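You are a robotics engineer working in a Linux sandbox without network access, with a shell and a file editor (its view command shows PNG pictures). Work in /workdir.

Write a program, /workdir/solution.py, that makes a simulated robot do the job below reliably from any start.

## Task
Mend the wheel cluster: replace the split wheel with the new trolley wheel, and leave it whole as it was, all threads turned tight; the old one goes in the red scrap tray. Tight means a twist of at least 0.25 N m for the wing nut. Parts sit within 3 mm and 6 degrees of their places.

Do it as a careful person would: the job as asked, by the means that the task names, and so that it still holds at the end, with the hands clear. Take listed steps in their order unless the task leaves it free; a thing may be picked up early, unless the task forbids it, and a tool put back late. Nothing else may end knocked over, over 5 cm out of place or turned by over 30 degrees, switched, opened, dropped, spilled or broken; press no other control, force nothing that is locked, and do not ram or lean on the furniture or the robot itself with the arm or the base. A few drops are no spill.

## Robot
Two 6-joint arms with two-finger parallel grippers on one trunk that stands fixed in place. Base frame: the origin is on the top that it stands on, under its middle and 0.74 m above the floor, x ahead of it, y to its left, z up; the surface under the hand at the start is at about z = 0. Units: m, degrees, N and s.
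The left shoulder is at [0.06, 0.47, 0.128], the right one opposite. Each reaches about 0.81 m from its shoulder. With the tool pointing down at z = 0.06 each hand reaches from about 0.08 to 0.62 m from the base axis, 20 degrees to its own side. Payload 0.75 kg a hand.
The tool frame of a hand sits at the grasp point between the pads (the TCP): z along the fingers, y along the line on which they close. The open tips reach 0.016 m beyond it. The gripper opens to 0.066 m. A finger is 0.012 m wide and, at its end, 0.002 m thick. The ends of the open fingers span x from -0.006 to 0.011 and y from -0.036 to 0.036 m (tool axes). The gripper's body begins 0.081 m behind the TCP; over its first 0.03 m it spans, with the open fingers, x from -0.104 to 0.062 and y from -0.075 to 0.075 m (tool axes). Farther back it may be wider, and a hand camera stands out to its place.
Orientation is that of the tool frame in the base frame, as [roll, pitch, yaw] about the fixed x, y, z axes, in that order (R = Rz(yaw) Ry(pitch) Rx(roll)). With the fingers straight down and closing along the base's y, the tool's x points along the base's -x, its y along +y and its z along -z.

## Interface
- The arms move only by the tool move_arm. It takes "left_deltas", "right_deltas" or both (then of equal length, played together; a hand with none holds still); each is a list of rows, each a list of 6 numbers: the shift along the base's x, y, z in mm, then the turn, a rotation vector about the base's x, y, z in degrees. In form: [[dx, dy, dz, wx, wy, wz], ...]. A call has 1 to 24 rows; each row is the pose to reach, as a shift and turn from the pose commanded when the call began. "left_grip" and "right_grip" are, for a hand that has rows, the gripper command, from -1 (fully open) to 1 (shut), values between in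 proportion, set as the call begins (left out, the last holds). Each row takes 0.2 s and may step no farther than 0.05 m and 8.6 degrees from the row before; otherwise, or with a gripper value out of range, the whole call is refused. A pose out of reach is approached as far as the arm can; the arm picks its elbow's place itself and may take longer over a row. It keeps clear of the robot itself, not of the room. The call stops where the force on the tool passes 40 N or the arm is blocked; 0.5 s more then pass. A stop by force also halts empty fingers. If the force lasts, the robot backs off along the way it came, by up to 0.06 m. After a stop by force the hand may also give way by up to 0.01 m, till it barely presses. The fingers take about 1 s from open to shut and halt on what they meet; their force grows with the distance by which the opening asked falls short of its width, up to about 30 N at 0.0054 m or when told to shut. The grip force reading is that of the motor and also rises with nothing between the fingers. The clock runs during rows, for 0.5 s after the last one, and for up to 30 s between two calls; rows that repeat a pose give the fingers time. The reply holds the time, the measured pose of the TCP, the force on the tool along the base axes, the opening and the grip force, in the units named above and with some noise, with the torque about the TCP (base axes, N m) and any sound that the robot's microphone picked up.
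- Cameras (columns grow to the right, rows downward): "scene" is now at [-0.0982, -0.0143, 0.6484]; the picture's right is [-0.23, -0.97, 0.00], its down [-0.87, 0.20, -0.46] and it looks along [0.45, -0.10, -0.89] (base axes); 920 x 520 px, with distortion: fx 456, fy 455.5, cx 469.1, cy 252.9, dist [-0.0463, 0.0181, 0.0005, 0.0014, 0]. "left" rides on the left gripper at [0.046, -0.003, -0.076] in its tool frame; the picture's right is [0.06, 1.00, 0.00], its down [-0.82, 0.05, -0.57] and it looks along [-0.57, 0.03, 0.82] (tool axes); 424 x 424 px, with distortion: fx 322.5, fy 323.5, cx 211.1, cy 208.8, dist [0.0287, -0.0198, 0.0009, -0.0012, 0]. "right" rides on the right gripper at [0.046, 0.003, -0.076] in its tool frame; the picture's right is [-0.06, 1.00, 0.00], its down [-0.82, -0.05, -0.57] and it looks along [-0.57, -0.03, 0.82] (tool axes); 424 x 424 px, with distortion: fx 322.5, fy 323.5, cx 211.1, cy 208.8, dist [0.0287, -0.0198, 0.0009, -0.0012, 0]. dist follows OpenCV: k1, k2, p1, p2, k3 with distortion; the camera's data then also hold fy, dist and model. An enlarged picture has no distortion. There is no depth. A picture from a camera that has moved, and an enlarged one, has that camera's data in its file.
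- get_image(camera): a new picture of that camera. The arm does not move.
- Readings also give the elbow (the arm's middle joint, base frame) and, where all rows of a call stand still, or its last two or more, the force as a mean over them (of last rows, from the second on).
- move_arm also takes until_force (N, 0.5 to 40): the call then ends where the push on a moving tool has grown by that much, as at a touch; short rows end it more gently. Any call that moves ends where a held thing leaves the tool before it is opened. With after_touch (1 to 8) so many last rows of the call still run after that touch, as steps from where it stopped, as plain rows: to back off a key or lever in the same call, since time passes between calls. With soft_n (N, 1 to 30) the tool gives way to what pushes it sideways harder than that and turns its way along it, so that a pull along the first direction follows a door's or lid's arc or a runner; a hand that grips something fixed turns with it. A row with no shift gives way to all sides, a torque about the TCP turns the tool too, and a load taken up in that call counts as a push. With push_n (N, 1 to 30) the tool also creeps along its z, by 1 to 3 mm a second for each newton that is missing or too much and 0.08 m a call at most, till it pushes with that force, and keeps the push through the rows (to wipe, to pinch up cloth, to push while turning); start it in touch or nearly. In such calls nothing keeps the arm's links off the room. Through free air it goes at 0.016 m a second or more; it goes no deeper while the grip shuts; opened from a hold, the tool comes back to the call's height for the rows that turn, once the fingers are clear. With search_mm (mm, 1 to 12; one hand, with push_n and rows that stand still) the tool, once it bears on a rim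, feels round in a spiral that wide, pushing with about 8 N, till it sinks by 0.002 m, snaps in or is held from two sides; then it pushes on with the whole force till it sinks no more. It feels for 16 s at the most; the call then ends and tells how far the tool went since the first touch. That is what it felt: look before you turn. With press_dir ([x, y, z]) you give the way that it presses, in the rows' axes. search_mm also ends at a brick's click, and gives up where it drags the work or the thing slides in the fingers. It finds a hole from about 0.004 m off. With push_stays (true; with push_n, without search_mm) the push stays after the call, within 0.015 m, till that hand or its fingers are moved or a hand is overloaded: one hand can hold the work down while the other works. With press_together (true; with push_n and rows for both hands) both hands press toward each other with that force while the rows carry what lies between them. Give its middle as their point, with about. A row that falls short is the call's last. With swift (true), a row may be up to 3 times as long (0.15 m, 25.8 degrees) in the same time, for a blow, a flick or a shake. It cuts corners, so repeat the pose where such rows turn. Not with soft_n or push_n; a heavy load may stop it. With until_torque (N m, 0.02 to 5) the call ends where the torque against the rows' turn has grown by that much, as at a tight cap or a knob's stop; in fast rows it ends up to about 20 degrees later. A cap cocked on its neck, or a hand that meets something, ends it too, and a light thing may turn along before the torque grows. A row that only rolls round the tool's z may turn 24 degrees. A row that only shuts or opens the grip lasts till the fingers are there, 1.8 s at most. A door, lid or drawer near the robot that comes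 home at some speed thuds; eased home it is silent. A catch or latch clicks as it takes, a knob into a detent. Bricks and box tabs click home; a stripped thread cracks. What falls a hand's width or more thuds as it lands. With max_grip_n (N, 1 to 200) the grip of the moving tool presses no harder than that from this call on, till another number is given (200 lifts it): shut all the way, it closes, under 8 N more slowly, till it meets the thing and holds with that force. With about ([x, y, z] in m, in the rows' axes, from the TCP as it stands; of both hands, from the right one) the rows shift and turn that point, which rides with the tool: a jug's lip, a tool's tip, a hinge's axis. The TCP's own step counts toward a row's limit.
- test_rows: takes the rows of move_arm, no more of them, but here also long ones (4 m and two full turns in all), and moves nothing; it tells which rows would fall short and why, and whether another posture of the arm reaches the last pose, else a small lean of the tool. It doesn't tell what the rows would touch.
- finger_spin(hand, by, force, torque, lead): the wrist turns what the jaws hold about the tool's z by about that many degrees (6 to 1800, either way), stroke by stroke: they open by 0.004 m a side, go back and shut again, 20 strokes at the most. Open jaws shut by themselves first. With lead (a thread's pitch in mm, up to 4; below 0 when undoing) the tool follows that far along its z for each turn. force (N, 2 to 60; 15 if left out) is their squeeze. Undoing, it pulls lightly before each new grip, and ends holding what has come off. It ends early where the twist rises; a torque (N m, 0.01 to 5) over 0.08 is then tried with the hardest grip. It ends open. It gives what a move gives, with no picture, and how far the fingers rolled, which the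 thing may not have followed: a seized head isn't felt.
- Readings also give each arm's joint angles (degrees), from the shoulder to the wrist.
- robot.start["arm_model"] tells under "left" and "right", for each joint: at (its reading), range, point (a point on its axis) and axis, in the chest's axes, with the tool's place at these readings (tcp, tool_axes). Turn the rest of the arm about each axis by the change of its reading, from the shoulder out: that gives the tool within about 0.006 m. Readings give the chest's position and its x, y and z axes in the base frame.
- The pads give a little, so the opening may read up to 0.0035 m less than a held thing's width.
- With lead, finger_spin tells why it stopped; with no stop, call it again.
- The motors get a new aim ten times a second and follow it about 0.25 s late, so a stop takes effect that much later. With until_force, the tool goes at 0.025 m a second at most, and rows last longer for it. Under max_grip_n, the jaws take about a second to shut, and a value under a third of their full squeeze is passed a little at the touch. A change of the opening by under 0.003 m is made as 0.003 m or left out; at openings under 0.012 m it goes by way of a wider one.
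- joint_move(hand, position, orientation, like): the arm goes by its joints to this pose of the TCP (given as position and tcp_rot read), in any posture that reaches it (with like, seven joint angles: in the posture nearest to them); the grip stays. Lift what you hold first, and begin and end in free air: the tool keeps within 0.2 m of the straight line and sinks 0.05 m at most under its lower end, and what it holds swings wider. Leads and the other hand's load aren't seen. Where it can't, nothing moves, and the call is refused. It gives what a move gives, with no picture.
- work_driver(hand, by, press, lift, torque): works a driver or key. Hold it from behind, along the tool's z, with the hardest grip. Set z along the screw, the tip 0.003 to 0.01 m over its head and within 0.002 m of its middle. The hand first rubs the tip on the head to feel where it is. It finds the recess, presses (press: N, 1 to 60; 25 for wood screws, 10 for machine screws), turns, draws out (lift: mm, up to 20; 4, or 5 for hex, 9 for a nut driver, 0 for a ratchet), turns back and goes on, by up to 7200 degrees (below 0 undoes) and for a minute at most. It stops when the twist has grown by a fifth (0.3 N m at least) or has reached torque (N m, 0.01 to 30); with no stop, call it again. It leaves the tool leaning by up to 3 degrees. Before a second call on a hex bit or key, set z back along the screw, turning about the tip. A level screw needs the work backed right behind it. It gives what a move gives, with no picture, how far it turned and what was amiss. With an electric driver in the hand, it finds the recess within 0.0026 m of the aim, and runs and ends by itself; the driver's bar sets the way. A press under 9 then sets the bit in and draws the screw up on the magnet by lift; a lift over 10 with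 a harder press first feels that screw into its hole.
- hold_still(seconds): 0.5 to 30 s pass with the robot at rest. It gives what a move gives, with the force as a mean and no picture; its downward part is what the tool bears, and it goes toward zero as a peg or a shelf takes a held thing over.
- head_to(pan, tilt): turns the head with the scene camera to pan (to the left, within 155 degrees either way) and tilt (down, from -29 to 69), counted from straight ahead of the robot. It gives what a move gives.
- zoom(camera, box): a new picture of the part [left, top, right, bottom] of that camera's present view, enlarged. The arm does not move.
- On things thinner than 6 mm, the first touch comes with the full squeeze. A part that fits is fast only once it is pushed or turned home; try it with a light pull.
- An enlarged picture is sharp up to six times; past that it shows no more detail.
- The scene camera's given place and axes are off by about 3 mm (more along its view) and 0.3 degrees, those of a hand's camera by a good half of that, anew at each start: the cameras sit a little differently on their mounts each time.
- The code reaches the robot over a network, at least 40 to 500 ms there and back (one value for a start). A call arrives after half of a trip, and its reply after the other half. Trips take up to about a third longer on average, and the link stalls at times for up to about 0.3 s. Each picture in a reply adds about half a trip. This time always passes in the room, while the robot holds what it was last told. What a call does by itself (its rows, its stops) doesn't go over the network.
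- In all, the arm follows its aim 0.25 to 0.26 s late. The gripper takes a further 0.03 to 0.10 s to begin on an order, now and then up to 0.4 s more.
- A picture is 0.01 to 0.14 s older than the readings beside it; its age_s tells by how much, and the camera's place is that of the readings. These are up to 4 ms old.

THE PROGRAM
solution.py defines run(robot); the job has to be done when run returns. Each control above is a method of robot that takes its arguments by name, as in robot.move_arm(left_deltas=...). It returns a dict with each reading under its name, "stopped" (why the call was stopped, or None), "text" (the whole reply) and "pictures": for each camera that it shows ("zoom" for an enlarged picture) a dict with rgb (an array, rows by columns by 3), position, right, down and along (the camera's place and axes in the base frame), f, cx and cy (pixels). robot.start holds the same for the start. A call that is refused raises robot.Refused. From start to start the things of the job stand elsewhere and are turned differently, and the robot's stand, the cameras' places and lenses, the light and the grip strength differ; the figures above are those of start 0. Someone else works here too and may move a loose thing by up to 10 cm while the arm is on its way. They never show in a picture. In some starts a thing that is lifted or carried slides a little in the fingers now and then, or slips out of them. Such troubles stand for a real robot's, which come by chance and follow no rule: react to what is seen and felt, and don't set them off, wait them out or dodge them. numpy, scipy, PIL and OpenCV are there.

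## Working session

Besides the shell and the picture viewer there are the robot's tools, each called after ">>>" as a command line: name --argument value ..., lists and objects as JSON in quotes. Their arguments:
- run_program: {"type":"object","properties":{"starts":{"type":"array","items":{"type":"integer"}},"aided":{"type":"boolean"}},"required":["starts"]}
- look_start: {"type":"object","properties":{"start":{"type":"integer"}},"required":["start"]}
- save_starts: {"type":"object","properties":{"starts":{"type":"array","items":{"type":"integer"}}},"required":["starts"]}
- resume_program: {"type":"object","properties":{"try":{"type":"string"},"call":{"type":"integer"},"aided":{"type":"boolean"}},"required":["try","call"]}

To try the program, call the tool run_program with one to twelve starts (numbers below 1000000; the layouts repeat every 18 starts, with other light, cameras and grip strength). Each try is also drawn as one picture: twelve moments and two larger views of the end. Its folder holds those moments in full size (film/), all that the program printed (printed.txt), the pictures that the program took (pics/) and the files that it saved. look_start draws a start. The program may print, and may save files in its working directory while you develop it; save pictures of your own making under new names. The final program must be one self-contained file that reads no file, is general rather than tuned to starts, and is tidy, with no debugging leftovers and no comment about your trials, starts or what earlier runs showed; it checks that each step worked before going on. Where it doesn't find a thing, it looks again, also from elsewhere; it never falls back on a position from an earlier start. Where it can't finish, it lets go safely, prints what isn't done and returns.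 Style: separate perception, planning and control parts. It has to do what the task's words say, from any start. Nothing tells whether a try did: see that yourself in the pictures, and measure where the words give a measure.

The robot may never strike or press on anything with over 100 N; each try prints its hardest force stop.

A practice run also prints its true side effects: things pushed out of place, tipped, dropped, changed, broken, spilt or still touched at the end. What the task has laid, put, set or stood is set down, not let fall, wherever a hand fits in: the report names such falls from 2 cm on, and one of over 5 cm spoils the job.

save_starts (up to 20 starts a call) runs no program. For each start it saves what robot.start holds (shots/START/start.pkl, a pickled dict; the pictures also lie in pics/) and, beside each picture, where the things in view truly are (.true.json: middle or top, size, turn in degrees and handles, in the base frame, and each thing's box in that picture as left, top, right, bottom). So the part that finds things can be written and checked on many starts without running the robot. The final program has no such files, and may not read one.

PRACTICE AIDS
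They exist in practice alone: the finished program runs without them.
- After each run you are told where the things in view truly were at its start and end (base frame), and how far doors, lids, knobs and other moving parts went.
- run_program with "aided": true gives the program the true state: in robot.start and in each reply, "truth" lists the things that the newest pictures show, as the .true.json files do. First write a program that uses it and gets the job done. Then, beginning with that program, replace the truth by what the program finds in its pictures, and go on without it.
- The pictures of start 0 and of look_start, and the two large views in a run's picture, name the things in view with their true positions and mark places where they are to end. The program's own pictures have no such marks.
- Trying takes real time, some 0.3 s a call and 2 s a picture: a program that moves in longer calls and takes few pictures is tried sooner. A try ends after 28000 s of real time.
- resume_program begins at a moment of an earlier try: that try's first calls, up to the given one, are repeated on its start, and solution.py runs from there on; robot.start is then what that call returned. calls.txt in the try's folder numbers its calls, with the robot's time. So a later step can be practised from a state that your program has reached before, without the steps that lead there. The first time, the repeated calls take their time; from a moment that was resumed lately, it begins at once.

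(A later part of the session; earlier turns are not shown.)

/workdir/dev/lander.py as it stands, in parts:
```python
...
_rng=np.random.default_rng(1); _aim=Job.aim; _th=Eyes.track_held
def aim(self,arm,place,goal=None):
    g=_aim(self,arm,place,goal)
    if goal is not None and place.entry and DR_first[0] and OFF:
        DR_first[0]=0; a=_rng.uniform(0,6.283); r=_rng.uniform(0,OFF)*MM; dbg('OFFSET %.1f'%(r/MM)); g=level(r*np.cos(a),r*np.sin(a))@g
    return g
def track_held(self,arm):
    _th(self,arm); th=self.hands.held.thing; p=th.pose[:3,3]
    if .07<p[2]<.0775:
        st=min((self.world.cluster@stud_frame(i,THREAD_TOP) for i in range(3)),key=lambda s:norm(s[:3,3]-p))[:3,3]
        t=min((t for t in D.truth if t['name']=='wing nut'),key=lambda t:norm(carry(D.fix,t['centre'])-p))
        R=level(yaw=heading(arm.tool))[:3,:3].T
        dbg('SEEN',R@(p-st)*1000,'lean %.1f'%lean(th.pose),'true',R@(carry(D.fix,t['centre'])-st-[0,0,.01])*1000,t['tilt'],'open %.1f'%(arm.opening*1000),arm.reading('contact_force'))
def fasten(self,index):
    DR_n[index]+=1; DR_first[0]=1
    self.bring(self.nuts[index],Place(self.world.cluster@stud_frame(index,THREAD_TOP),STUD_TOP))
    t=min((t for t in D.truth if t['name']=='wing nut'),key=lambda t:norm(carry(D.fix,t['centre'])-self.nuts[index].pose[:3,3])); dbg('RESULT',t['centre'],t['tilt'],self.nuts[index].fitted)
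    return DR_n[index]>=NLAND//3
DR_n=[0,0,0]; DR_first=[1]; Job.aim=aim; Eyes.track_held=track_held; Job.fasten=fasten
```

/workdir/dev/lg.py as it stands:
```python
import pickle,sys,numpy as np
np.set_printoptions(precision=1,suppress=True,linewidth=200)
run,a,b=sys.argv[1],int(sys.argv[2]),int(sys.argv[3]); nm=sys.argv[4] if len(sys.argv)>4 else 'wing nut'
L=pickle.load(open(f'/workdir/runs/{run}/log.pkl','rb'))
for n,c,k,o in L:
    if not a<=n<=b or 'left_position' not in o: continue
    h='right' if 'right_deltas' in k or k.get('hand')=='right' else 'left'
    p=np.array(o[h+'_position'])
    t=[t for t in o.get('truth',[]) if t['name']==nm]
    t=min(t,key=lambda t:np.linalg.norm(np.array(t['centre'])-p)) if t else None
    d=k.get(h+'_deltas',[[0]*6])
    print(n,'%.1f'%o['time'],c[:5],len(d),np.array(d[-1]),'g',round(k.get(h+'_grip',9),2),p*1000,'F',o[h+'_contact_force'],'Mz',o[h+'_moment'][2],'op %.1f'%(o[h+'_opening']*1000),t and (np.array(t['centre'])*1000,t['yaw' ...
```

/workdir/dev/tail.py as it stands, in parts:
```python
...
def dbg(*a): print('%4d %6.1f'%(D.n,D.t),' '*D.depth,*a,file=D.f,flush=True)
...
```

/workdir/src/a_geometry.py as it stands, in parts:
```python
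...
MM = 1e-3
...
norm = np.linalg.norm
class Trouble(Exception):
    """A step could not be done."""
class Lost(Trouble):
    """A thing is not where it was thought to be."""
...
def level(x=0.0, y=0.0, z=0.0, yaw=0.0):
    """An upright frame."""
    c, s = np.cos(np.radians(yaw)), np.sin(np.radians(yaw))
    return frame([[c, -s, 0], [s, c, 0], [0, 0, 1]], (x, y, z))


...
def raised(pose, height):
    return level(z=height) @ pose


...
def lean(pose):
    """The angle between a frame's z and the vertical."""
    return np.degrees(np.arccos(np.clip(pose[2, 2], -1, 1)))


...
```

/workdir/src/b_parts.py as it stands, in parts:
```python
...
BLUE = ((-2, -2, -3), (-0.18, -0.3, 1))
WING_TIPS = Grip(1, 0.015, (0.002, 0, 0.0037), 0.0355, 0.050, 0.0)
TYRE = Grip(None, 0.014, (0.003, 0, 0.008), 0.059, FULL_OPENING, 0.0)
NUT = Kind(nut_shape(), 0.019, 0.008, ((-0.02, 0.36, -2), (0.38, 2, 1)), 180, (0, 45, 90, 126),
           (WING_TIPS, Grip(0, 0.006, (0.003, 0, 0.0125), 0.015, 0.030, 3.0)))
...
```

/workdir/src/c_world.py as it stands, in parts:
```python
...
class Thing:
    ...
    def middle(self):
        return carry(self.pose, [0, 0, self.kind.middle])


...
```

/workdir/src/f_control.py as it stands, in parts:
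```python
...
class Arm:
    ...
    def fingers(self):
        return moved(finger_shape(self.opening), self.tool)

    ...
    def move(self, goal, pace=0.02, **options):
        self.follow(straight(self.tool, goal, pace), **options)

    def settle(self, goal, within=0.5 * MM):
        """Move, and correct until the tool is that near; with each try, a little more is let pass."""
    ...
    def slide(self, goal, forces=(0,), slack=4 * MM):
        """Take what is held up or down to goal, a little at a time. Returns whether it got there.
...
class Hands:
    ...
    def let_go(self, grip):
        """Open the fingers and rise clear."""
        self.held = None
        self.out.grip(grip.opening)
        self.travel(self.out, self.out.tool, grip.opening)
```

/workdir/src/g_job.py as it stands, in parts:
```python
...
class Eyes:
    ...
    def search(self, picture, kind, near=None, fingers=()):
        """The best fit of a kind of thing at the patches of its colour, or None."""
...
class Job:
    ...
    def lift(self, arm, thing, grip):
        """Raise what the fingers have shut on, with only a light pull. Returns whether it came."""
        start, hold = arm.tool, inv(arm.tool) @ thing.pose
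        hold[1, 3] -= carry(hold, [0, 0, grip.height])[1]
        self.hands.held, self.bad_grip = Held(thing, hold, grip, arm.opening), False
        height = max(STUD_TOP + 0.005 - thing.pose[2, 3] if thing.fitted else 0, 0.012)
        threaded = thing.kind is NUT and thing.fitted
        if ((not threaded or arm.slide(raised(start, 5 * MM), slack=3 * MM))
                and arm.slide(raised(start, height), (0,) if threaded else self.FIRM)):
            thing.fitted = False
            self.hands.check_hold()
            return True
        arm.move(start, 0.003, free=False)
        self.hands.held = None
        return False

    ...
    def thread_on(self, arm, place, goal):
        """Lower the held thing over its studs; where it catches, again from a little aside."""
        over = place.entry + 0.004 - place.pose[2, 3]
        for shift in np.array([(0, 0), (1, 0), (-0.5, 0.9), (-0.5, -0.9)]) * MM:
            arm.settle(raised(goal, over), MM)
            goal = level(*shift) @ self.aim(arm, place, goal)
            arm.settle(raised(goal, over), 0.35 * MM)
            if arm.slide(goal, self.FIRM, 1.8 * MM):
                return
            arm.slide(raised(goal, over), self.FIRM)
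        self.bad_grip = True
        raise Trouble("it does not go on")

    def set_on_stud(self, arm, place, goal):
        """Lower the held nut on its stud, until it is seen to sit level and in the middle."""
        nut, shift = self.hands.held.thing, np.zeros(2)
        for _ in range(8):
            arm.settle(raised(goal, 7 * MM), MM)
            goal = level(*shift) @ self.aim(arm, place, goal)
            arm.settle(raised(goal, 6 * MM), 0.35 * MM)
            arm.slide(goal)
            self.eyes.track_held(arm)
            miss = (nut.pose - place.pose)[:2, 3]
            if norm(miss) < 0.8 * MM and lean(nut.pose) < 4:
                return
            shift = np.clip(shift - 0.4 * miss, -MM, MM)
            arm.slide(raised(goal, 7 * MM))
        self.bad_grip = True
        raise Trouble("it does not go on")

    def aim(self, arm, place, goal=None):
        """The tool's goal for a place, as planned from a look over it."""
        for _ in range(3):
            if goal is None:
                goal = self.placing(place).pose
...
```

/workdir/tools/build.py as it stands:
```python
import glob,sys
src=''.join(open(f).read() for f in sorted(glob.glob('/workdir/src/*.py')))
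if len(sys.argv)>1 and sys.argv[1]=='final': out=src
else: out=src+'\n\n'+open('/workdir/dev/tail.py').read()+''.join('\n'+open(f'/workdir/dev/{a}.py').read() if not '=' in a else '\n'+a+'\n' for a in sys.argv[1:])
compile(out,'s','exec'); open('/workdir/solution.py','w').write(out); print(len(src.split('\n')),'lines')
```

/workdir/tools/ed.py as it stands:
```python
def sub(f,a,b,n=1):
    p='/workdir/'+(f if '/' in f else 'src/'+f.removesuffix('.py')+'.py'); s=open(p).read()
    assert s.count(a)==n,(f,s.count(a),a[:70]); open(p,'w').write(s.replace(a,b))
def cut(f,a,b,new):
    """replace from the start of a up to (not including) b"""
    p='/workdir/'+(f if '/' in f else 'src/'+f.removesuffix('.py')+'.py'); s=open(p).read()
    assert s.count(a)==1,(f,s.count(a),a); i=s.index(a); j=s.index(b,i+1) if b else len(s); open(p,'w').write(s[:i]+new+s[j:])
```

```bash
cd /workdir; n=$(grep -n "STOP move_arm" runs/024_start210/dbg.txt | head -1 | cut -d: -f1); sed -n "$((n-22)),$((n+12))p" runs/024_start210/dbg.txt | grep -v "cluster" | cut -c1-190; c=$(sed -n "${n}p" runs/024_start210/dbg.txt | awk '{print $1}'); python3 dev/lg.py 024_start210 $((c-8)) $((c+6)) | cut -c1-220; ls runs/024_start210/pics | wc -l
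```

```text
 652 1239.6   locate 0.95 62 (273.1 115.6 72.1 h30.4 l0.2)
 652 1239.6   track left wing nut 2 -> (273.4 115.8 73.0 h30.5 l0.0)truth-est [-0.5 -0.3  0. ] yaw -59.0 tilt 0
 653 1241.6   settle (271.7 114.8 116.7 h30.5 l0.0) 0.0 -> [-0.6  0.9  1. ]
 656 1246.8   settle (271.7 114.8 91.7 h30.5 l0.0) -> [ 0.3 -0.3 -0.4]
 657 1248.1   shut  -> 36.0
 658 1250.2   slide (271.5 114.8 97.4 h30.5 l0.1) -> True [ 0.2 -0.6  0. ] F [-0.1  0.  -1.3]
 659 1252.5   slide (271.5 114.8 104.4 h30.5 l0.1)  -> True [ 0.2 -0.4 -0.2] F [ 2.  -3.1 -0.5]
 660 1252.5  locate 0.97 65 (273.0 116.0 84.4 h30.4 l0.7)
 660 1252.5  track_held left -> hold (2.1 0.1 20.2 h0.1 l0.6) (273.0 116.0 84.4 h30.4 l0.7)truth-est [ 0.  -0.4  0.6] yaw -59.0 tilt 0
 661 1255.1  travel left (271.1 114.8 93.3 h30.5 l0.6) -> (271.4 114.7 109.4 h30.5 l0.6)
 662 1255.1  locate 0.99 67 (273.2 115.6 89.2 h30.6 l0.2)
 662 1255.1  track_held left -> hold (2.2 0.1 20.1 h-0.1 l0.5) (273.2 115.6 89.2 h30.6 l0.2)truth-est [-0.3 -0.  -0.2] yaw -59.0 tilt 1
 662 1255.1  put left (272.9 115.5 73.0 h59.9 l0.0) (271.1 114.7 93.1 h30.5 l0.5)
 664 1258.9   settle (271.1 114.7 100.1 h30.5 l0.5) 0.0 -> [ 0.3 -0.7  0.3]
 665 1258.9   locate 1.00 67 (272.3 116.2 79.8 h30.4 l0.2)
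 665 1258.9   track_held left -> hold (2.0 0.1 20.3 h-0.0 l0.5) (272.3 116.2 79.8 h30.4 l0.2)truth-est [-0.4  0.4  0.2] yaw -59.0 tilt 1
 665 1258.9   OFFSET 0.6
 666 1261.1   settle (271.1 114.2 99.3 h30.4 l0.5) 0.0 -> [-0.  -0.1  0.1]
 667 1263.0   STOP move_arm stopped in row 7 (left hand): the held thing left the tool; the commanded pose is now the measured one 
 667 1263.0   slide (271.1 114.2 93.3 h30.4 l0.5) -> True [-0.5  0.8  0.4] F [ 1.3 -2.4  0.6]
 667 1263.0   !! track_held left Lost it slipped out of the fingers
 668 1264.4  find wing nut 2
 670 1266.6   back_off  -> (270.8 114.9 109.6 h30.5 l1.6)
 672 1273.7   travel left (270.0 460.0 290.0 h180.0 l0.0) -> (268.4 459.5 291.5 h180.0 l0.2)
 675 1274.8   locate 0.35 23 (435.9 82.5 74.7 h-113.2 l87.6)
 676 1274.8   locate 0.31 19 (447.7 138.4 63.5 h126.1 l43.9)
 677 1274.8   locate 0.45 13 (234.2 47.3 14.7 h-120.3 l47.7)
 680 1282.7   locate 0.29 21 (462.8 106.8 77.3 h-148.9 l43.1)
 681 1282.7   locate 0.38 29 (470.8 162.6 94.8 h67.1 l44.9)
 684 1290.7   locate 0.28 19 (434.9 98.6 63.0 h-138.8 l85.3)
 685 1290.7   locate 0.35 32 (471.2 150.7 88.9 h111.2 l86.0)
659 1252.5 move_ 8 [-0.2  0.1  6.9 -0.   0.  -0.1] g 9 [270.8 126.  105.1] F [2.0, -3.1, -0.5] Mz 0.0 op 36.0 (array([270., 117.,  95.]), -59.0, 0) 
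661 1255.1 move_ 6 [-0.2 -0.   5.9 -0.6  0.6 -0. ] g 9 [271.2 125.4 110. ] F [3.5, -4.8, 0.3] Mz -0.05 op 36.0 (array([270., 117.,  99.]), -59.0, 1) 
663 1257.4 move_ 5 [ 0.1 -0.3 -9.9  0.3  0.   0.1] g 9 [270.3 126.5 100.5] F [1.8, -2.2, 0.3] Mz 0.0 op 36.0 (array([269., 118.,  90.]), -59.0, 1) 
664 1258.9 move_ 4 [ 0.2 -0.5  0.2  0.   0.   0. ] g 9 [270.6 126.2 100.6] F [2.8, -4.0, 1.0] Mz 0.0 op 36.0 (array([269., 118.,  90.]), -59.0, 1) 
666 1261.1 move_ 4 [ 0.4 -0.7 -1.  -0.1 -0.2 -0. ] g 9 [271.2 125.2  99.7] F [1.0, -2.0, -0.1] Mz -0.05 op 36.0 (array([270., 117.,  89.]), -59.0, 1) 
667 1263.0 move_ 7 [ 0.2 -0.1 -5.9 -0.  -0.   0.1] g 9 [271.7 124.4  93.4] F [1.3, -2.4, 0.6] Mz 0.01 op 14.0 (array([272., 113.,  95.]), 130.0, 112) stopped in row 7 (left hand): the held thing left the tool; the comman
668 1264.4 move_ 1 [0. 0. 0. 0. 0. 0.] g -0.52 [271.9 124.1  93.4] F [-1.3, 0.5, -1.2] Mz 0.02 op 50.4 (array([281.,  97.,  95.]), 129.0, 113) 
669 1265.7 move_ 3 [ 0.  0. 30.  0.  0.  0.] g 9 [270.6 125.2 109.7] F [0.0, -0.1, -5.9] Mz -0.02 op 50.4 (array([280.,  99., 111.]), 129.0, 115) 
670 1266.6 joint 1 [0 0 0 0 0 0] g 9 [270.7 125.5 110.3] F [-1.5, 3.5, -2.9] Mz 0.01 op 50.4 (array([280.,  99., 111.]), 128.0, 115) 
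671 1272.4 move_ 24 [ -7.  332.9 172.2   5.8   4.1 147.7] g -1.0 [267.6 454.2 287.3] F [4.0, -0.8, -2.3] Mz -0.04 op 66.0 (array([265., 488., 292.]), -81.0, 113) 
672 1273.7 move_ 3 [ 4.5 -0.8 -2.  -0.   0.6 -0.3] g -1.0 [267.2 454.3 288.8] F [-6.1, -0.3, -7.2] Mz 0.04 op 66.0 (array([265., 488., 293.]), -81.0, 113) 
673 1274.8 head_ 1 [0 0 0 0 0 0] g 9 [267.3 454.3 289.1] F [-4.7, -0.5, -4.1] Mz 0.03 op 66.0 (array([265., 488., 294.]), -81.0, 113) 
586
```

View /workdir/runs/024_start210/film.png

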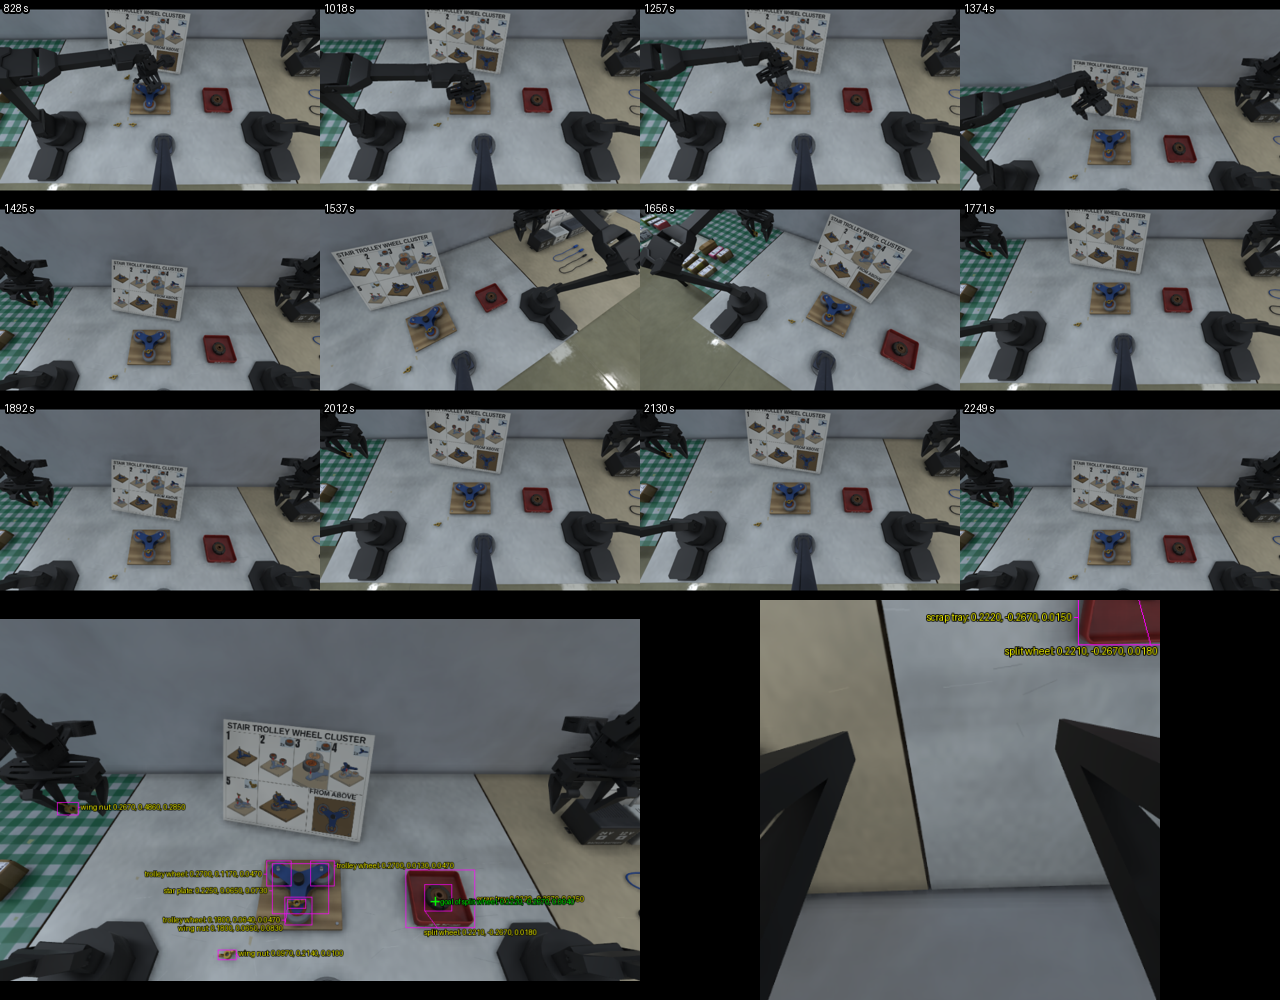

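```bash
cd /workdir; cat > /tmp/b.py <<'EOF'
import re,glob,numpy as np
from collections import defaultdict
R=defaultdict(list)
for run in sorted(glob.glob('/workdir/runs/02[0-4]*')):
    cur='';op=None
    for l in open(run+'/dbg.txt'):
        if '==' in l: cur=l
        if 'nut' not in cur: continue
        m=re.search(r'shut  -> ([\d.]+)',l)
        if m: op=float(m.group(1))
        m=re.search(r'hold \(([-\d.]+) ([-\d.]+) ([-\d.]+) h([-\d.]+) l([-\d.]+)',l)
        if m and op:
            x,y,z,h,le=map(float,m.groups()); z-=0 if '024' in run else .8
            R[op].append((z,x,abs(y))); op=None
for k in sorted(R):
    a=np.array(R[k]); print(k,len(a),'z',np.percentile(a[:,0],[0,10,50,90,100]).round(1),'x',np.percentile(a[:,1],[0,50,100]).round(1),'y',a[:,2].max())
EOF
python3 /tmp/b.py; ls runs/024_start210/pics | grep left | sed -n '1,400p' | awk -F_ '$1>280 && $1<420' | grep png | head -40 | tr '\n' ' '
```

```text
14.8 3 z [17.4 17.5 18.1 19.2 19.5] x [2.2 3.3 4. ] y 0.3
33.9 1 z [17. 17. 17. 17. 17.] x [2.2 2.2 2.2] y 0.7
34.2 1 z [18.5 18.5 18.5 18.5 18.5] x [2. 2. 2.] y 0.1
34.3 11 z [13.9 16.7 17.8 18.1 18.7] x [-5.9  2.   3. ] y 1.4
34.4 24 z [16.8 17.1 18.  18.4 18.9] x [1.7 2.2 3.3] y 2.1
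34.5 6 z [17.  17.2 18.  18.4 18.7] x [0.7 2.  2.3] y 0.7
34.6 12 z [17.9 17.9 18.5 19.2 19.3] x [0.2 1.7 2.8] y 0.9
34.7 24 z [17.8 18.  18.4 18.8 18.9] x [-0.4  1.7  2.9] y 0.9
34.8 9 z [17.9 18.3 18.6 19.  19.2] x [0.3 1.2 2.9] y 0.5
34.9 4 z [18.5 18.5 18.8 18.9 18.9] x [-0.1  0.3  2. ] y 0.3
35.0 15 z [18.2 18.5 18.7 19.2 19.6] x [-1.3  0.5  1.6] y 3.2
35.1 3 z [18.4 18.5 18.7 21.5 22.2] x [0.  0.  0.2] y 3.1
35.2 1 z [18.8 18.8 18.8 18.8 18.8] x [2.3 2.3 2.3] y 0.2
35.3 3 z [18.6 18.7 19.  19.  19. ] x [-0.2  0.   0.8] y 0.4
35.6 2 z [ 4.8  6.2 11.8 17.4 18.8] x [ 0.3  7.  13.6] y 2.9
35.7 1 z [19.3 19.3 19.3 19.3 19.3] x [-0.1 -0.1 -0.1] y 0.1
35.9 1 z [20.8 20.8 20.8 20.8 20.8] x [-0.1 -0.1 -0.1] y 0.2
36.0 3 z [20.2 20.2 20.2 20.2 20.2] x [0.3 2.1 2.3] y 0.1
36.1 1 z [16. 16. 16. 16. 16.] x [-0.5 -0.5 -0.5] y 0.5
36.2 1 z [20.4 20.4 20.4 20.4 20.4] x [2.5 2.5 2.5] y 0.5
36.3 11 z [20.  22.3 23.1 24.6 25.4] x [-0.5  0.6  0.9] y 0.7
36.4 21 z [ 4.5 20.2 23.  25.  26.3] x [-0.6  0.4 14.9] y 0.4
```

```bash
cd /workdir; cat > /tmp/e1.py <<'EOF'
exec(open('/workdir/tools/ed.py').read())
sub('b_parts','(0.002, 0, 0.0037)','(0.002, 0, 0.003)')
cut('g_job','    def set_on_stud(self','    def aim(self','''    def set_on_stud(self, arm, place, goal):
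        """Bring the held nut to its stud's end, until it is seen to be level and in the middle.

        It is not pressed on, as that can tip it out of the fingers.
        """
        nut, shift = self.hands.held.thing, np.zeros(2)
        for _ in range(8):
            arm.settle(raised(goal, 7 * MM), MM)
            goal = level(*shift) @ self.aim(arm, place, goal)
            arm.settle(raised(goal, 6 * MM), 0.35 * MM)
            arm.slide(raised(goal, 2 * MM))
            self.eyes.track_held(arm)
            miss = (nut.pose - place.pose)[:2, 3]
            if norm(miss) < 0.7 * MM and lean(nut.pose) < 4:
                return
            shift = np.clip(shift - 0.3 * miss, -MM, MM)
            arm.slide(raised(goal, 7 * MM))
        self.bad_grip = True
        raise Trouble("it does not go on")

''')
sub('dev/lander.py','''    DR_n[index]+=1; DR_first[0]=1
''','''    DR_n[index]+=1; DR_first[0]=1
    if self.nuts[index].fitted: NUT.grips[0][2][2]=_rng.choice([.003,.005,.007])
    else: NUT.grips[0][2][2]=.003
''')
sub('dev/lander.py','DR_n=[0,0,0];','NUT=NUT._replace(grips=NUT.grips); DR_n=[0,0,0];')
s=open('/workdir/dev/lander.py').read()
s=s.replace("NUT=NUT._replace(grips=NUT.grips); ","").replace("NUT.grips[0][2][2]=_rng.choice([.003,.005,.007])","DR_up[0]=_rng.choice([0,.002,.004])").replace("NUT.grips[0][2][2]=.003","DR_up[0]=0")
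s+='''DR_up=[0]; _pg=plan_grasp
def plan_grasp(*a):
    p=_pg(*a); return p if p.pose is None else p._replace(pose=raised(p.pose,DR_up[0]))
'''
open('/workdir/dev/lander.py','w').write(s)
EOF
python3 /tmp/e1.py; python3 tools/build.py lander "RESUME=('021_start210',379)" "NLAND=30" "OFF=1.5"
```

```text
1878 lines
```

>>> resume_program --try "021_start210" --call 379 --aided true

```text
start 210: the program ran to its end; ended at 2361 s after 1052 calls; force stops 0; side effects: none; picture: runs/025_start210/film.png
truly, at the start (base frame, m): trolley wheel middle [0.27, 0.013, 0.047], turned -90.0 degrees; trolley wheel middle [0.27, 0.117, 0.047], turned -90.0 degrees; trolley wheel middle [0.29, -0.137, 0.014], turned 135.0 degrees; star plate middle [0.225, 0.065, 0.073], turned -90.0 degrees; wing nut middle [0.27, 0.013, 0.075], turned -90.0 degrees; wing nut middle [0.27, 0.117, 0.075], turned -90.0 degrees; wing nut middle [0.18, 0.065, 0.075], turned -90.0 degrees; split wheel middle [0.18, 0.065, 0.047], turned -90.0 degrees; red scrap tray top [0.222, -0.267, 0.004], turned -91.0 degrees; wheel cluster leaflet middle [0.526, 0.094, 0.133], turned -101.0 degrees; scrap tray middle [0.222, -0.267, 0.015], turned -91.0 degrees
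truly, at the end (base frame, m): trolley wheel middle [0.27, 0.013, 0.047], turned -90.0 degrees; trolley wheel middle [0.27, 0.117, 0.047], turned -90.0 degrees; trolley wheel middle [0.18, 0.064, 0.047], turned 150.0 degrees; star plate middle [0.225, 0.065, 0.073], turned -90.0 degrees; wing nut middle [0.27, 0.013, 0.083], turned -60.0 degrees; wing nut middle [0.27, 0.117, 0.083], turned -58.0 degrees; wing nut middle [0.18, 0.065, 0.083], turned -69.0 degrees; split wheel middle [0.221, -0.267, 0.018], turned -120.0 degrees; red scrap tray top [0.222, -0.267, 0.004], turned -91.0 degrees; scrap tray middle [0.222, -0.267, 0.015], turned -91.0 degrees
3 done;
```

```bash
cd /workdir; grep "SEEN\|RESULT\|!!\|STOP" runs/025_start210/dbg.txt | cut -c14-120 | sed 's/ \[[^]]*,[^]]*\]$//; s/\(open [0-9.]*\).*/\1/' | tr -s ' ' | head -120
```

```text
 SEEN [ 1.1 -0.4 1.8] lean 0.1 true [ 1. -0.3 2. ] 1 open 34.4
 SEEN [-1.2 0.6 2.5] lean 0.2 true [-0.7 1.2 3. ] 2 open 34.4
 SEEN [-0.2 0.1 3.2] lean 0.3 true [-0. 0. 4.] 1 open 34.4
RESULT [0.18, 0.065, 0.083] 0 True
 SEEN [-0.4 -0.9 2.3] lean 0.3 true [-0.3 -1. 3. ] 1 open 34.4
 SEEN [ 0.6 -1.7 1.6] lean 0.2 true [ 0.7 -1.2 2. ] 1 open 34.4
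 SEEN [ 0.1 -0.6 1.6] lean 0.2 true [-0. 0. 2.] 1 open 34.4
RESULT [0.18, 0.065, 0.083] 0 True
 SEEN [ 1.3 -2.2 2.3] lean 0.2 true [ 1.4 -2.5 3. ] 2 open 34.8
 SEEN [0.3 0.1 2.1] lean 0.2 true [-0. 0. 2.] 1 open 34.8
RESULT [0.18, 0.065, 0.083] 0 True
 SEEN [-0.3 -1. 2.5] lean 0.1 true [-0.3 -1. 3. ] 1 open 34.8
 SEEN [0.4 0.3 2.4] lean 0.1 true [0.3 1. 3. ] 1 open 34.8
RESULT [0.18, 0.065, 0.083] 0 True
 SEEN [0.5 1.5 1.8] lean 0.2 true [0.7 1.9 2. ] 1 open 34.8
 SEEN [ 0.1 -0.2 2.6] lean 0.1 true [-0. 0. 3.] 1 open 34.8
RESULT [0.18, 0.065, 0.083] 0 True
 SEEN [ 0.4 -0.6 0.9] lean 0.2 true [-0. 0. 1.] 1 open 36.4
 SEEN [0.3 1. 3.7] lean 0.9 true [0.3 0.9 4. ] 1 open 36.4
 SEEN [-0.1 -0.2 1.5] lean 0.2 true [-0. 0. 2.] 1 open 36.4
RESULT [0.18, 0.065, 0.083] 0 True
 SEEN [ 0.5 -0.1 2.8] lean 0.3 true [-0. 0. 3.] 1 open 34.4
RESULT [0.18, 0.065, 0.083] 0 True
 SEEN [0.1 0.1 0.5] lean 0.7 true [-0. 0. 1.] 1 open 36.4
RESULT [0.18, 0.065, 0.083] 0 True
 SEEN [0.6 0.4 3.5] lean 0.3 true [0.4 0.9 4. ] 1 open 36.4
 SEEN [0.1 0. 2.2] lean 0.2 true [-0. 0. 2.] 1 open 36.4
RESULT [0.18, 0.065, 0.083] 0 True
 SEEN [-1.2 1.4 1.8] lean 0.4 true [-1.5 1.7 2. ] 1 open 36.4
 SEEN [ 0.6 -0.5 1.5] lean 0.1 true [ 0.9 -0.4 2. ] 1 open 36.4
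 SEEN [ 0.5 -0.1 3.3] lean 0.2 true [-0. 0. 4.] 1 open 36.4
RESULT [0.18, 0.065, 0.083] 0 True
 SEEN [-0.6 -0.5 1.7] lean 0.1 true [-0.5 -0.8 2. ] 1 open 34.4
 SEEN [1.3 1.9 2.5] lean 0.3 true [1. 1.8 3. ] 1 open 34.4
 SEEN [-0.5 -1.1 1.9] lean 0.3 true [-0.5 -0.8 2. ] 1 open 34.4
 SEEN [-0.3 1.1 1.7] lean 0.1 true [-0.3 1.4 2. ] 1 open 34.4
 SEEN [ 0.6 -0.9 2.4] lean 0.3 true [ 0.4 -1.3 2. ] 1 open 34.4
 SEEN [-0.6 -0.2 2.4] lean 0.1 true [-0.8 0.5 3. ] 1 open 34.4
RESULT [0.27, 0.117, 0.083] 0 True
 SEEN [-0.7 0.4 3.2] lean 0.3 true [-0.8 0.6 3. ] 1 open 36.4
 SEEN [ 0.1 -0.3 1.1] lean 1.9 true [0. 0. 1.] 2 open 36.4
RESULT [0.27, 0.117, 0.083] 0 True
 SEEN [-0. 0.3 1.4] lean 0.2 true [0. 0. 1.] 1 open 34.8
RESULT [0.27, 0.117, 0.083] 0 True
 SEEN [-1.3 1. 1.9] lean 0.3 true [-1.7 1.1 2. ] 1 open 36.4
 SEEN [0.5 0.4 0.9] lean 1.6 true [0. 0. 1.] 1 open 36.4
RESULT [0.27, 0.117, 0.083] 0 True
 SEEN [ 0.3 -1.6 2.2] lean 0.3 true [ 0.3 -1.3 2. ] 1 open 36.0
 SEEN [-0. -0.1 3.5] lean 0.4 true [0. 0. 4.] 1 open 36.0
RESULT [0.27, 0.117, 0.083] 0 True
 SEEN [-1.1 0.4 1.9] lean 0.2 true [-0.8 0.6 2. ] 1 open 36.4
 SEEN [1.4 0.5 3.5] lean 0.6 true [1.4 0.3 4. ] 1 open 36.4
 SEEN [ 0.3 -0.5 2.4] lean 0.4 true [-0.5 -0.8 2. ] 1 open 36.4
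RESULT [0.27, 0.117, 0.083] 0 True
 SEEN [-0.9 0.1 1.6] lean 0.1 true [-1.4 -0.3 2. ] 1 open 36.4
 SEEN [0.5 0.5 1.7] lean 0.4 true [0.6 0.9 2. ] 1 open 36.4
 SEEN [ 0.2 -0.6 2.4] lean 0.0 true [0. 0. 3.] 1 open 36.4
RESULT [0.27, 0.117, 0.083] 0 True
 SEEN [-0.3 1.4 2. ] lean 0.3 true [-0.3 1.4 2. ] 1 open 34.8
 SEEN [0.6 0.1 2. ] lean 0.3 true [0. 0. 2.] 1 open 34.8
RESULT [0.27, 0.117, 0.083] 0 True
 SEEN [-0.6 0. 2.5] lean 0.2 true [-0.8 0.6 3. ] 1 open 36.0
RESULT [0.27, 0.117, 0.083] 0 True
 SEEN [ 0.4 -0.2 1.1] lean 3.2 true [0. 0. 1.] 2 open 36.4
RESULT [0.27, 0.117, 0.083] 0 True
 SEEN [-0.2 -0.3 3.8] lean 0.1 true [-0. -0. 4.] 1 open 34.4
RESULT [0.27, 0.013, 0.083] 0 True
 SEEN [1.1 2. 1.8] lean 0.4 true [1. 1.7 2. ] 1 open 36.4
 SEEN [-0.4 0.4 3.4] lean 0.2 true [-0. -0. 4.] 1 open 36.4
RESULT [0.27, 0.013, 0.083] 0 True
 SEEN [0. 1.4 3.3] lean 0.2 true [-0.4 1.3 4. ] 1 open 36.4
 SEEN [ 0.6 -1.1 3.5] lean 0.4 true [ 0.3 -1.4 4. ] 1 open 36.4
 SEEN [0.8 0.3 2.2] lean 0.3 true [-0. -0. 2.] 1 open 36.4
 SEEN [-0.5 0.3 1.9] lean 0.3 true [-0.9 0.5 2. ] 1 open 36.4
RESULT [0.27, 0.013, 0.083] 0 True
 SEEN [ 0.3 -0.9 1.7] lean 0.0 true [ 0.3 -1.4 2. ] 1 open 34.8
 SEEN [-0.1 0.5 1.6] lean 0.1 true [-0. -0. 2.] 1 open 34.8
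RESULT [0.27, 0.013, 0.083] 0 True
 SEEN [-1.1 0.1 3. ] lean 0.1 true [-0.9 0.5 4. ] 1 open 36.4
 SEEN [0.2 0.5 3.6] lean 0.1 true [-0. -0. 4.] 1 open 36.4
RESULT [0.27, 0.013, 0.083] 0 True
 SEEN [-1.6 -0.8 1.6] lean 0.2 true [-1.9 -1.2 2. ] 1 open 36.4
 SEEN [0.3 1.7 2. ] lean 0.3 true [0.2 2.2 2. ] 1 open 36.4
 SEEN [ 0.4 -0.1 0.9] lean 0.4 true [-0. -0. 1.] 1 open 36.4
RESULT [0.27, 0.013, 0.083] 0 True
 SEEN [-0.4 -0.2 2.7] lean 0.2 true [-0. -0. 3.] 1 open 34.8
RESULT [0.27, 0.013, 0.083] 0 True
 SEEN [-1.5 -0.6 2.4] lean 0.2 true [-1.4 -0.4 3. ] 1 open 36.0
 SEEN [0.5 0.3 1.5] lean 0.2 true [0.5 0.8 2. ] 1 open 36.0
RESULT [0.27, 0.013, 0.083] 0 True
 SEEN [-0.2 -0.2 0.6] lean 0.2 true [-0. -0. 1.] 1 open 34.8
RESULT [0.27, 0.013, 0.083] 0 True
 SEEN [-0. 0. -1.1] lean 0.9 true [-0. -0. 0.] 0 open 34.8
RESULT [0.27, 0.013, 0.083] 0 True
```

```bash
cd /workdir; cat > /tmp/e1.py <<'EOF'
exec(open('/workdir/tools/ed.py').read())
sub('g_job','''        nut, shift = self.hands.held.thing, np.zeros(2)
        for _ in range(8):''','''        nut, shift = self.hands.held.thing, np.zeros(2)
        for _ in range(12):''')
sub('g_job','''        arm.move(start, 0.003, free=False)
        self.hands.held = None
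''','''        arm.slide(start)
        self.hands.held = None
''')
sub('g_job','''                return
            arm.slide(raised(goal, over), self.FIRM)
''','''                return
            if not arm.slide(raised(goal, over), self.FIRM):
                self.hands.let_go(self.hands.held.grip)
                raise Lost("it has jammed")
''')
EOF
python3 /tmp/e1.py; python3 tools/build.py final; rm -rf bak/src_026; cp -r src bak/src_026
```

```text
1880 lines
```

>>> run_program --starts '[1001,1004,1007,1010,1013,1016]'

```text
start 1001: the program ran to its end; ended at 1547 s after 857 calls; force stops 0; side effects: none; picture: runs/026_start1001/film.png
truly, at the start (base frame, m): trolley wheel middle [0.32, -0.037, 0.047], turned -90.0 degrees; trolley wheel middle [0.32, 0.067, 0.047], turned -90.0 degrees; trolley wheel middle [0.113, -0.187, 0.014], turned 38.0 degrees; star plate middle [0.275, 0.015, 0.073], turned -90.0 degrees; wing nut middle [0.32, -0.037, 0.075], turned -90.0 degrees; wing nut middle [0.32, 0.067, 0.075], turned -90.0 degrees; wing nut middle [0.23, 0.015, 0.075], turned -90.0 degrees; split wheel middle [0.23, 0.015, 0.047], turned -90.0 degrees; red scrap tray top [0.321, -0.35, 0.004], turned -101.0 degrees; scrap tray middle [0.321, -0.35, 0.015], turned -101.0 degrees; wheel cluster leaflet middle [0.533, -0.01, 0.133], turned -101.0 degrees
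truly, at the end (base frame, m): trolley wheel middle [0.32, -0.037, 0.047], turned -90.0 degrees; trolley wheel middle [0.32, 0.067, 0.047], turned -90.0 degrees; trolley wheel middle [0.23, 0.015, 0.047], turned 24.0 degrees; star plate middle [0.275, 0.014, 0.072], turned -90.0 degrees; wing nut middle [0.32, -0.037, 0.075], turned 35.0 degrees; wing nut middle [0.32, 0.067, 0.075], turned -88.0 degrees; wing nut middle [0.23, 0.015, 0.075], turned -98.0 degrees; split wheel middle [0.322, -0.351, 0.018], turned -135.0 degrees; red scrap tray top [0.321, -0.35, 0.004], turned -101.0 degrees; scrap tray middle [0.321, -0.35, 0.015], turned -101.0 degrees; small parcel middle [0.305, 0.78, 0.027], turned -93.0 degrees; small parcel middle [0.155, 0.78, 0.016], turned 88.0 degrees
Done: find the parts.
Done: take off wing nut 1.
Done: take off wing nut 2.
Done: take off wing nut 3.
Done: take off the star plate.
Done: put the split wheel in the scrap tray.
Done: fit the new wheel.
Done: put the star plate back.
Done: tighten wing nut 1.
Done: tighten wing nut 2.
Done: tighten wing nut 3.

start 1004: the program ran to its end; ended at 1310 s after 703 calls; force stops 0; side effects: none; picture: runs/026_start1004/film.png
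truly, at the start (base frame, m): trolley wheel middle [0.27, 0.013, 0.047], turned -90.0 degrees; trolley wheel middle [0.27, 0.117, 0.047], turned -90.0 degrees; trolley wheel middle [0.236, -0.088, 0.014], turned 131.0 degrees; star plate middle [0.225, 0.065, 0.073], turned -90.0 degrees; wing nut middle [0.27, 0.013, 0.075], turned -90.0 degrees; wing nut middle [0.27, 0.117, 0.075], turned -90.0 degrees; wing nut middle [0.18, 0.065, 0.075], turned -90.0 degrees; split wheel middle [0.18, 0.065, 0.047], turned -90.0 degrees; red scrap tray top [0.084, -0.197, 0.004], turned 47.0 degrees; wheel cluster leaflet middle [0.518, 0.091, 0.133], turned -75.0 degrees; scrap tray middle [0.084, -0.197, 0.015], turned 47.0 degrees
truly, at the end (base frame, m): trolley wheel middle [0.27, 0.013, 0.047], turned -90.0 degrees; trolley wheel middle [0.27, 0.117, 0.047], turned -90.0 degrees; trolley wheel middle [0.18, 0.065, 0.047], turned 132.0 degrees; star plate middle [0.225, 0.066, 0.072], turned -90.0 degrees; wing nut middle [0.27, 0.013, 0.075], turned -85.0 degrees; wing nut middle [0.27, 0.117, 0.075], turned -88.0 degrees; wing nut middle [0.18, 0.065, 0.075], turned -102.0 degrees; split wheel middle [0.084, -0.197, 0.018], turned -75.0 degrees; red scrap tray top [0.084, -0.196, 0.004], turned 47.0 degrees; scrap tray middle [0.084, -0.196, 0.015], turned 47.0 degrees; small parcel middle [0.255, 0.83, 0.027], turned -93.0 degrees
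Done: find the parts.
Done: take off wing nut 1.
Done: take off wing nut 2.
Done: take off wing nut 3.
Done: take off the star plate.
Done: put the split wheel in the scrap tray.
Done: fit the new wheel.
Done: put the star plate back.
Done: tighten wing nut 1.
Done: tighten wing nut 2.
Done: tighten wing nut 3.

start 1007: the program ran to its end; ended at 1625 s after 801 calls; force stops 0; side effects: none; picture: runs/026_start1007/film.png
truly, at the start (base frame, m): trolley wheel middle [0.32, -0.037, 0.047], turned -90.0 degrees; trolley wheel middle [0.32, 0.067, 0.047], turned -90.0 degrees; trolley wheel middle [0.138, -0.109, 0.014], turned 126.0 degrees; star plate middle [0.275, 0.015, 0.073], turned -90.0 degrees; wing nut middle [0.32, -0.037, 0.075], turned -90.0 degrees; wing nut middle [0.32, 0.067, 0.075], turned -90.0 degrees; wing nut middle [0.23, 0.015, 0.075], turned -90.0 degrees; split wheel middle [0.23, 0.015, 0.047], turned -90.0 degrees; red scrap tray top [0.299, -0.332, 0.004], turned -85.0 degrees; scrap tray middle [0.299, -0.332, 0.015], turned -85.0 degrees; wheel cluster leaflet middle [0.574, 0.14, 0.133], turned -92.0 degrees
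truly, at the end (base frame, m): trolley wheel middle [0.32, -0.037, 0.047], turned -90.0 degrees; trolley wheel middle [0.32, 0.067, 0.047], turned -90.0 degrees; trolley wheel middle [0.23, 0.015, 0.047], turned 110.0 degrees; star plate middle [0.275, 0.016, 0.072], turned -90.0 degrees; wing nut middle [0.32, -0.037, 0.075], turned 35.0 degrees; wing nut middle [0.32, 0.067, 0.075], turned 75.0 degrees; wing nut middle [0.23, 0.015, 0.075], turned -139.0 degrees; split wheel middle [0.297, -0.333, 0.018], turned -135.0 degrees; red scrap tray top [0.299, -0.332, 0.004], turned -85.0 degrees; scrap tray middle [0.299, -0.332, 0.015], turned -85.0 degrees; small parcel middle [0.305, 0.78, 0.027], turned -93.0 degrees; small parcel middle [0.155, 0.78, 0.016], turned 88.0 degrees
Done: find the parts.
Done: take off wing nut 1.
Done: take off wing nut 2.
Done: take off wing nut 3.
Done: take off the star plate.
Done: put the split wheel in the scrap tray.
Done: fit the new wheel.
Done: put the star plate back.
Done: tighten wing nut 1.
Done: tighten wing nut 2.
Done: tighten wing nut 3.

start 1010: the program ran to its end; ended at 1628 s after 822 calls; force stops 0; side effects: none; picture: runs/026_start1010/film.png
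truly, at the start (base frame, m): trolley wheel middle [0.27, 0.013, 0.047], turned -90.0 degrees; trolley wheel middle [0.27, 0.117, 0.047], turned -90.0 degrees; trolley wheel middle [0.095, -0.04, 0.014], turned -9.0 degrees; star plate middle [0.225, 0.065, 0.073], turned -90.0 degrees; wing nut middle [0.27, 0.013, 0.075], turned -90.0 degrees; wing nut middle [0.27, 0.117, 0.075], turned -90.0 degrees; wing nut middle [0.18, 0.065, 0.075], turned -90.0 degrees; split wheel middle [0.18, 0.065, 0.047], turned -90.0 degrees; red scrap tray top [0.253, -0.275, 0.004], turned 47.0 degrees; wheel cluster leaflet middle [0.471, 0.016, 0.133], turned -86.0 degrees; scrap tray middle [0.253, -0.275, 0.015], turned 47.0 degrees
truly, at the end (base frame, m): trolley wheel middle [0.27, 0.013, 0.047], turned -90.0 degrees; trolley wheel middle [0.27, 0.117, 0.047], turned -90.0 degrees; trolley wheel middle [0.18, 0.065, 0.047], turned 6.0 degrees; star plate middle [0.225, 0.066, 0.072], turned -90.0 degrees; wing nut middle [0.27, 0.013, 0.075], turned -99.0 degrees; wing nut middle [0.27, 0.117, 0.075], turned -44.0 degrees; wing nut middle [0.18, 0.065, 0.075], turned -119.0 degrees; split wheel middle [0.254, -0.276, 0.018], turned -120.0 degrees; red scrap tray top [0.253, -0.275, 0.004], turned 47.0 degrees; scrap tray middle [0.253, -0.275, 0.015], turned 47.0 degrees
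Done: find the parts.
Done: take off wing nut 1.
Done: take off wing nut 2.
Done: take off wing nut 3.
  star plate: stopped in row 8 (left hand): the held thing left the tool; the commanded pose is now the measured one
Done: take off the star plate.
Done: put the split wheel in the scrap tray.
Done: fit the new wheel.
Done: put the star plate back.
Done: tighten wing nut 1.
Done: tighten wing nut 2.
Done: tighten wing nut 3.

start 1013: the program ran to its end; ended at 1888 s after 859 calls; force stops 0; side effects: none; picture: runs/026_start1013/film.png
truly, at the start (base frame, m): trolley wheel middle [0.27, 0.013, 0.047], turned -90.0 degrees; trolley wheel middle [0.27, 0.117, 0.047], turned -90.0 degrees; trolley wheel middle [0.294, -0.148, 0.014], turned 174.0 degrees; star plate middle [0.225, 0.065, 0.073], turned -90.0 degrees; wing nut middle [0.27, 0.013, 0.075], turned -90.0 degrees; wing nut middle [0.27, 0.117, 0.075], turned -90.0 degrees; wing nut middle [0.18, 0.065, 0.075], turned -90.0 degrees; split wheel middle [0.18, 0.065, 0.047], turned -90.0 degrees; red scrap tray top [0.239, -0.31, 0.004], turned -115.0 degrees; wheel cluster leaflet middle [0.5, 0.01, 0.133], turned -94.0 degrees; scrap tray middle [0.239, -0.31, 0.015], turned -115.0 degrees
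truly, at the end (base frame, m): trolley wheel middle [0.27, 0.013, 0.047], turned -90.0 degrees; trolley wheel middle [0.27, 0.117, 0.047], turned -90.0 degrees; trolley wheel middle [0.18, 0.065, 0.047], turned -171.0 degrees; star plate middle [0.225, 0.064, 0.072], turned -90.0 degrees; wing nut middle [0.27, 0.013, 0.075], turned 78.0 degrees; wing nut middle [0.27, 0.117, 0.075], turned 63.0 degrees; wing nut middle [0.18, 0.065, 0.075], turned -119.0 degrees; split wheel middle [0.238, -0.31, 0.018], turned -120.0 degrees; red scrap tray top [0.241, -0.308, 0.004], turned -115.0 degrees; scrap tray middle [0.241, -0.308, 0.015], turned -115.0 degrees
Done: find the parts.
Done: take off wing nut 1.
Done: take off wing nut 2.
Done: take off wing nut 3.
Done: take off the star plate.
Done: put the split wheel in the scrap tray.
Done: fit the new wheel.
Done: put the star plate back.
Done: tighten wing nut 1.
Done: tighten wing nut 2.
Done: tighten wing nut 3.

start 1016: the program ran to its end; ended at 1615 s after 879 calls; force stops 0; side effects: none; picture: runs/026_start1016/film.png
truly, at the start (base frame, m): trolley wheel middle [0.27, 0.013, 0.047], turned -90.0 degrees; trolley wheel middle [0.27, 0.117, 0.047], turned -90.0 degrees; trolley wheel middle [0.12, 0.086, 0.014], turned -116.0 degrees; star plate middle [0.225, 0.065, 0.073], turned -90.0 degrees; wing nut middle [0.27, 0.013, 0.075], turned -90.0 degrees; wing nut middle [0.27, 0.117, 0.075], turned -90.0 degrees; wing nut middle [0.18, 0.065, 0.075], turned -90.0 degrees; split wheel middle [0.18, 0.065, 0.047], turned -90.0 degrees; red scrap tray top [0.112, -0.21, 0.004], turned -66.0 degrees; wheel cluster leaflet middle [0.493, 0.083, 0.133], turned -107.0 degrees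; scrap tray middle [0.112, -0.21, 0.015], turned -66.0 degrees
truly, at the end (base frame, m): trolley wheel middle [0.27, 0.013, 0.047], turned -90.0 degrees; trolley wheel middle [0.27, 0.117, 0.047], turned -90.0 degrees; trolley wheel middle [0.18, 0.065, 0.047], turned -101.0 degrees; star plate middle [0.226, 0.065, 0.072], turned -90.0 degrees; wing nut middle [0.27, 0.013, 0.075], turned -114.0 degrees; wing nut middle [0.27, 0.117, 0.075], turned 46.0 degrees; wing nut middle [0.18, 0.065, 0.075], turned -101.0 degrees; split wheel middle [0.114, -0.211, 0.018], turned -90.0 degrees; red scrap tray top [0.113, -0.208, 0.004], turned -66.0 degrees; scrap tray middle [0.113, -0.208, 0.015], turned -66.0 degrees
Done: find the parts.
Done: take off wing nut 1.
Done: take off wing nut 2.
Done: take off wing nut 3.
Done: take off the star plate.
Done: put the split wheel in the scrap tray.
Done: fit the new wheel.
Done: put the star plate back.
Done: tighten wing nut 1.
Done: tighten wing nut 2.
Done: tighten wing nut 3.
```

```bash
cd /workdir; python3 tools/build.py
```

```text
1880 lines
```

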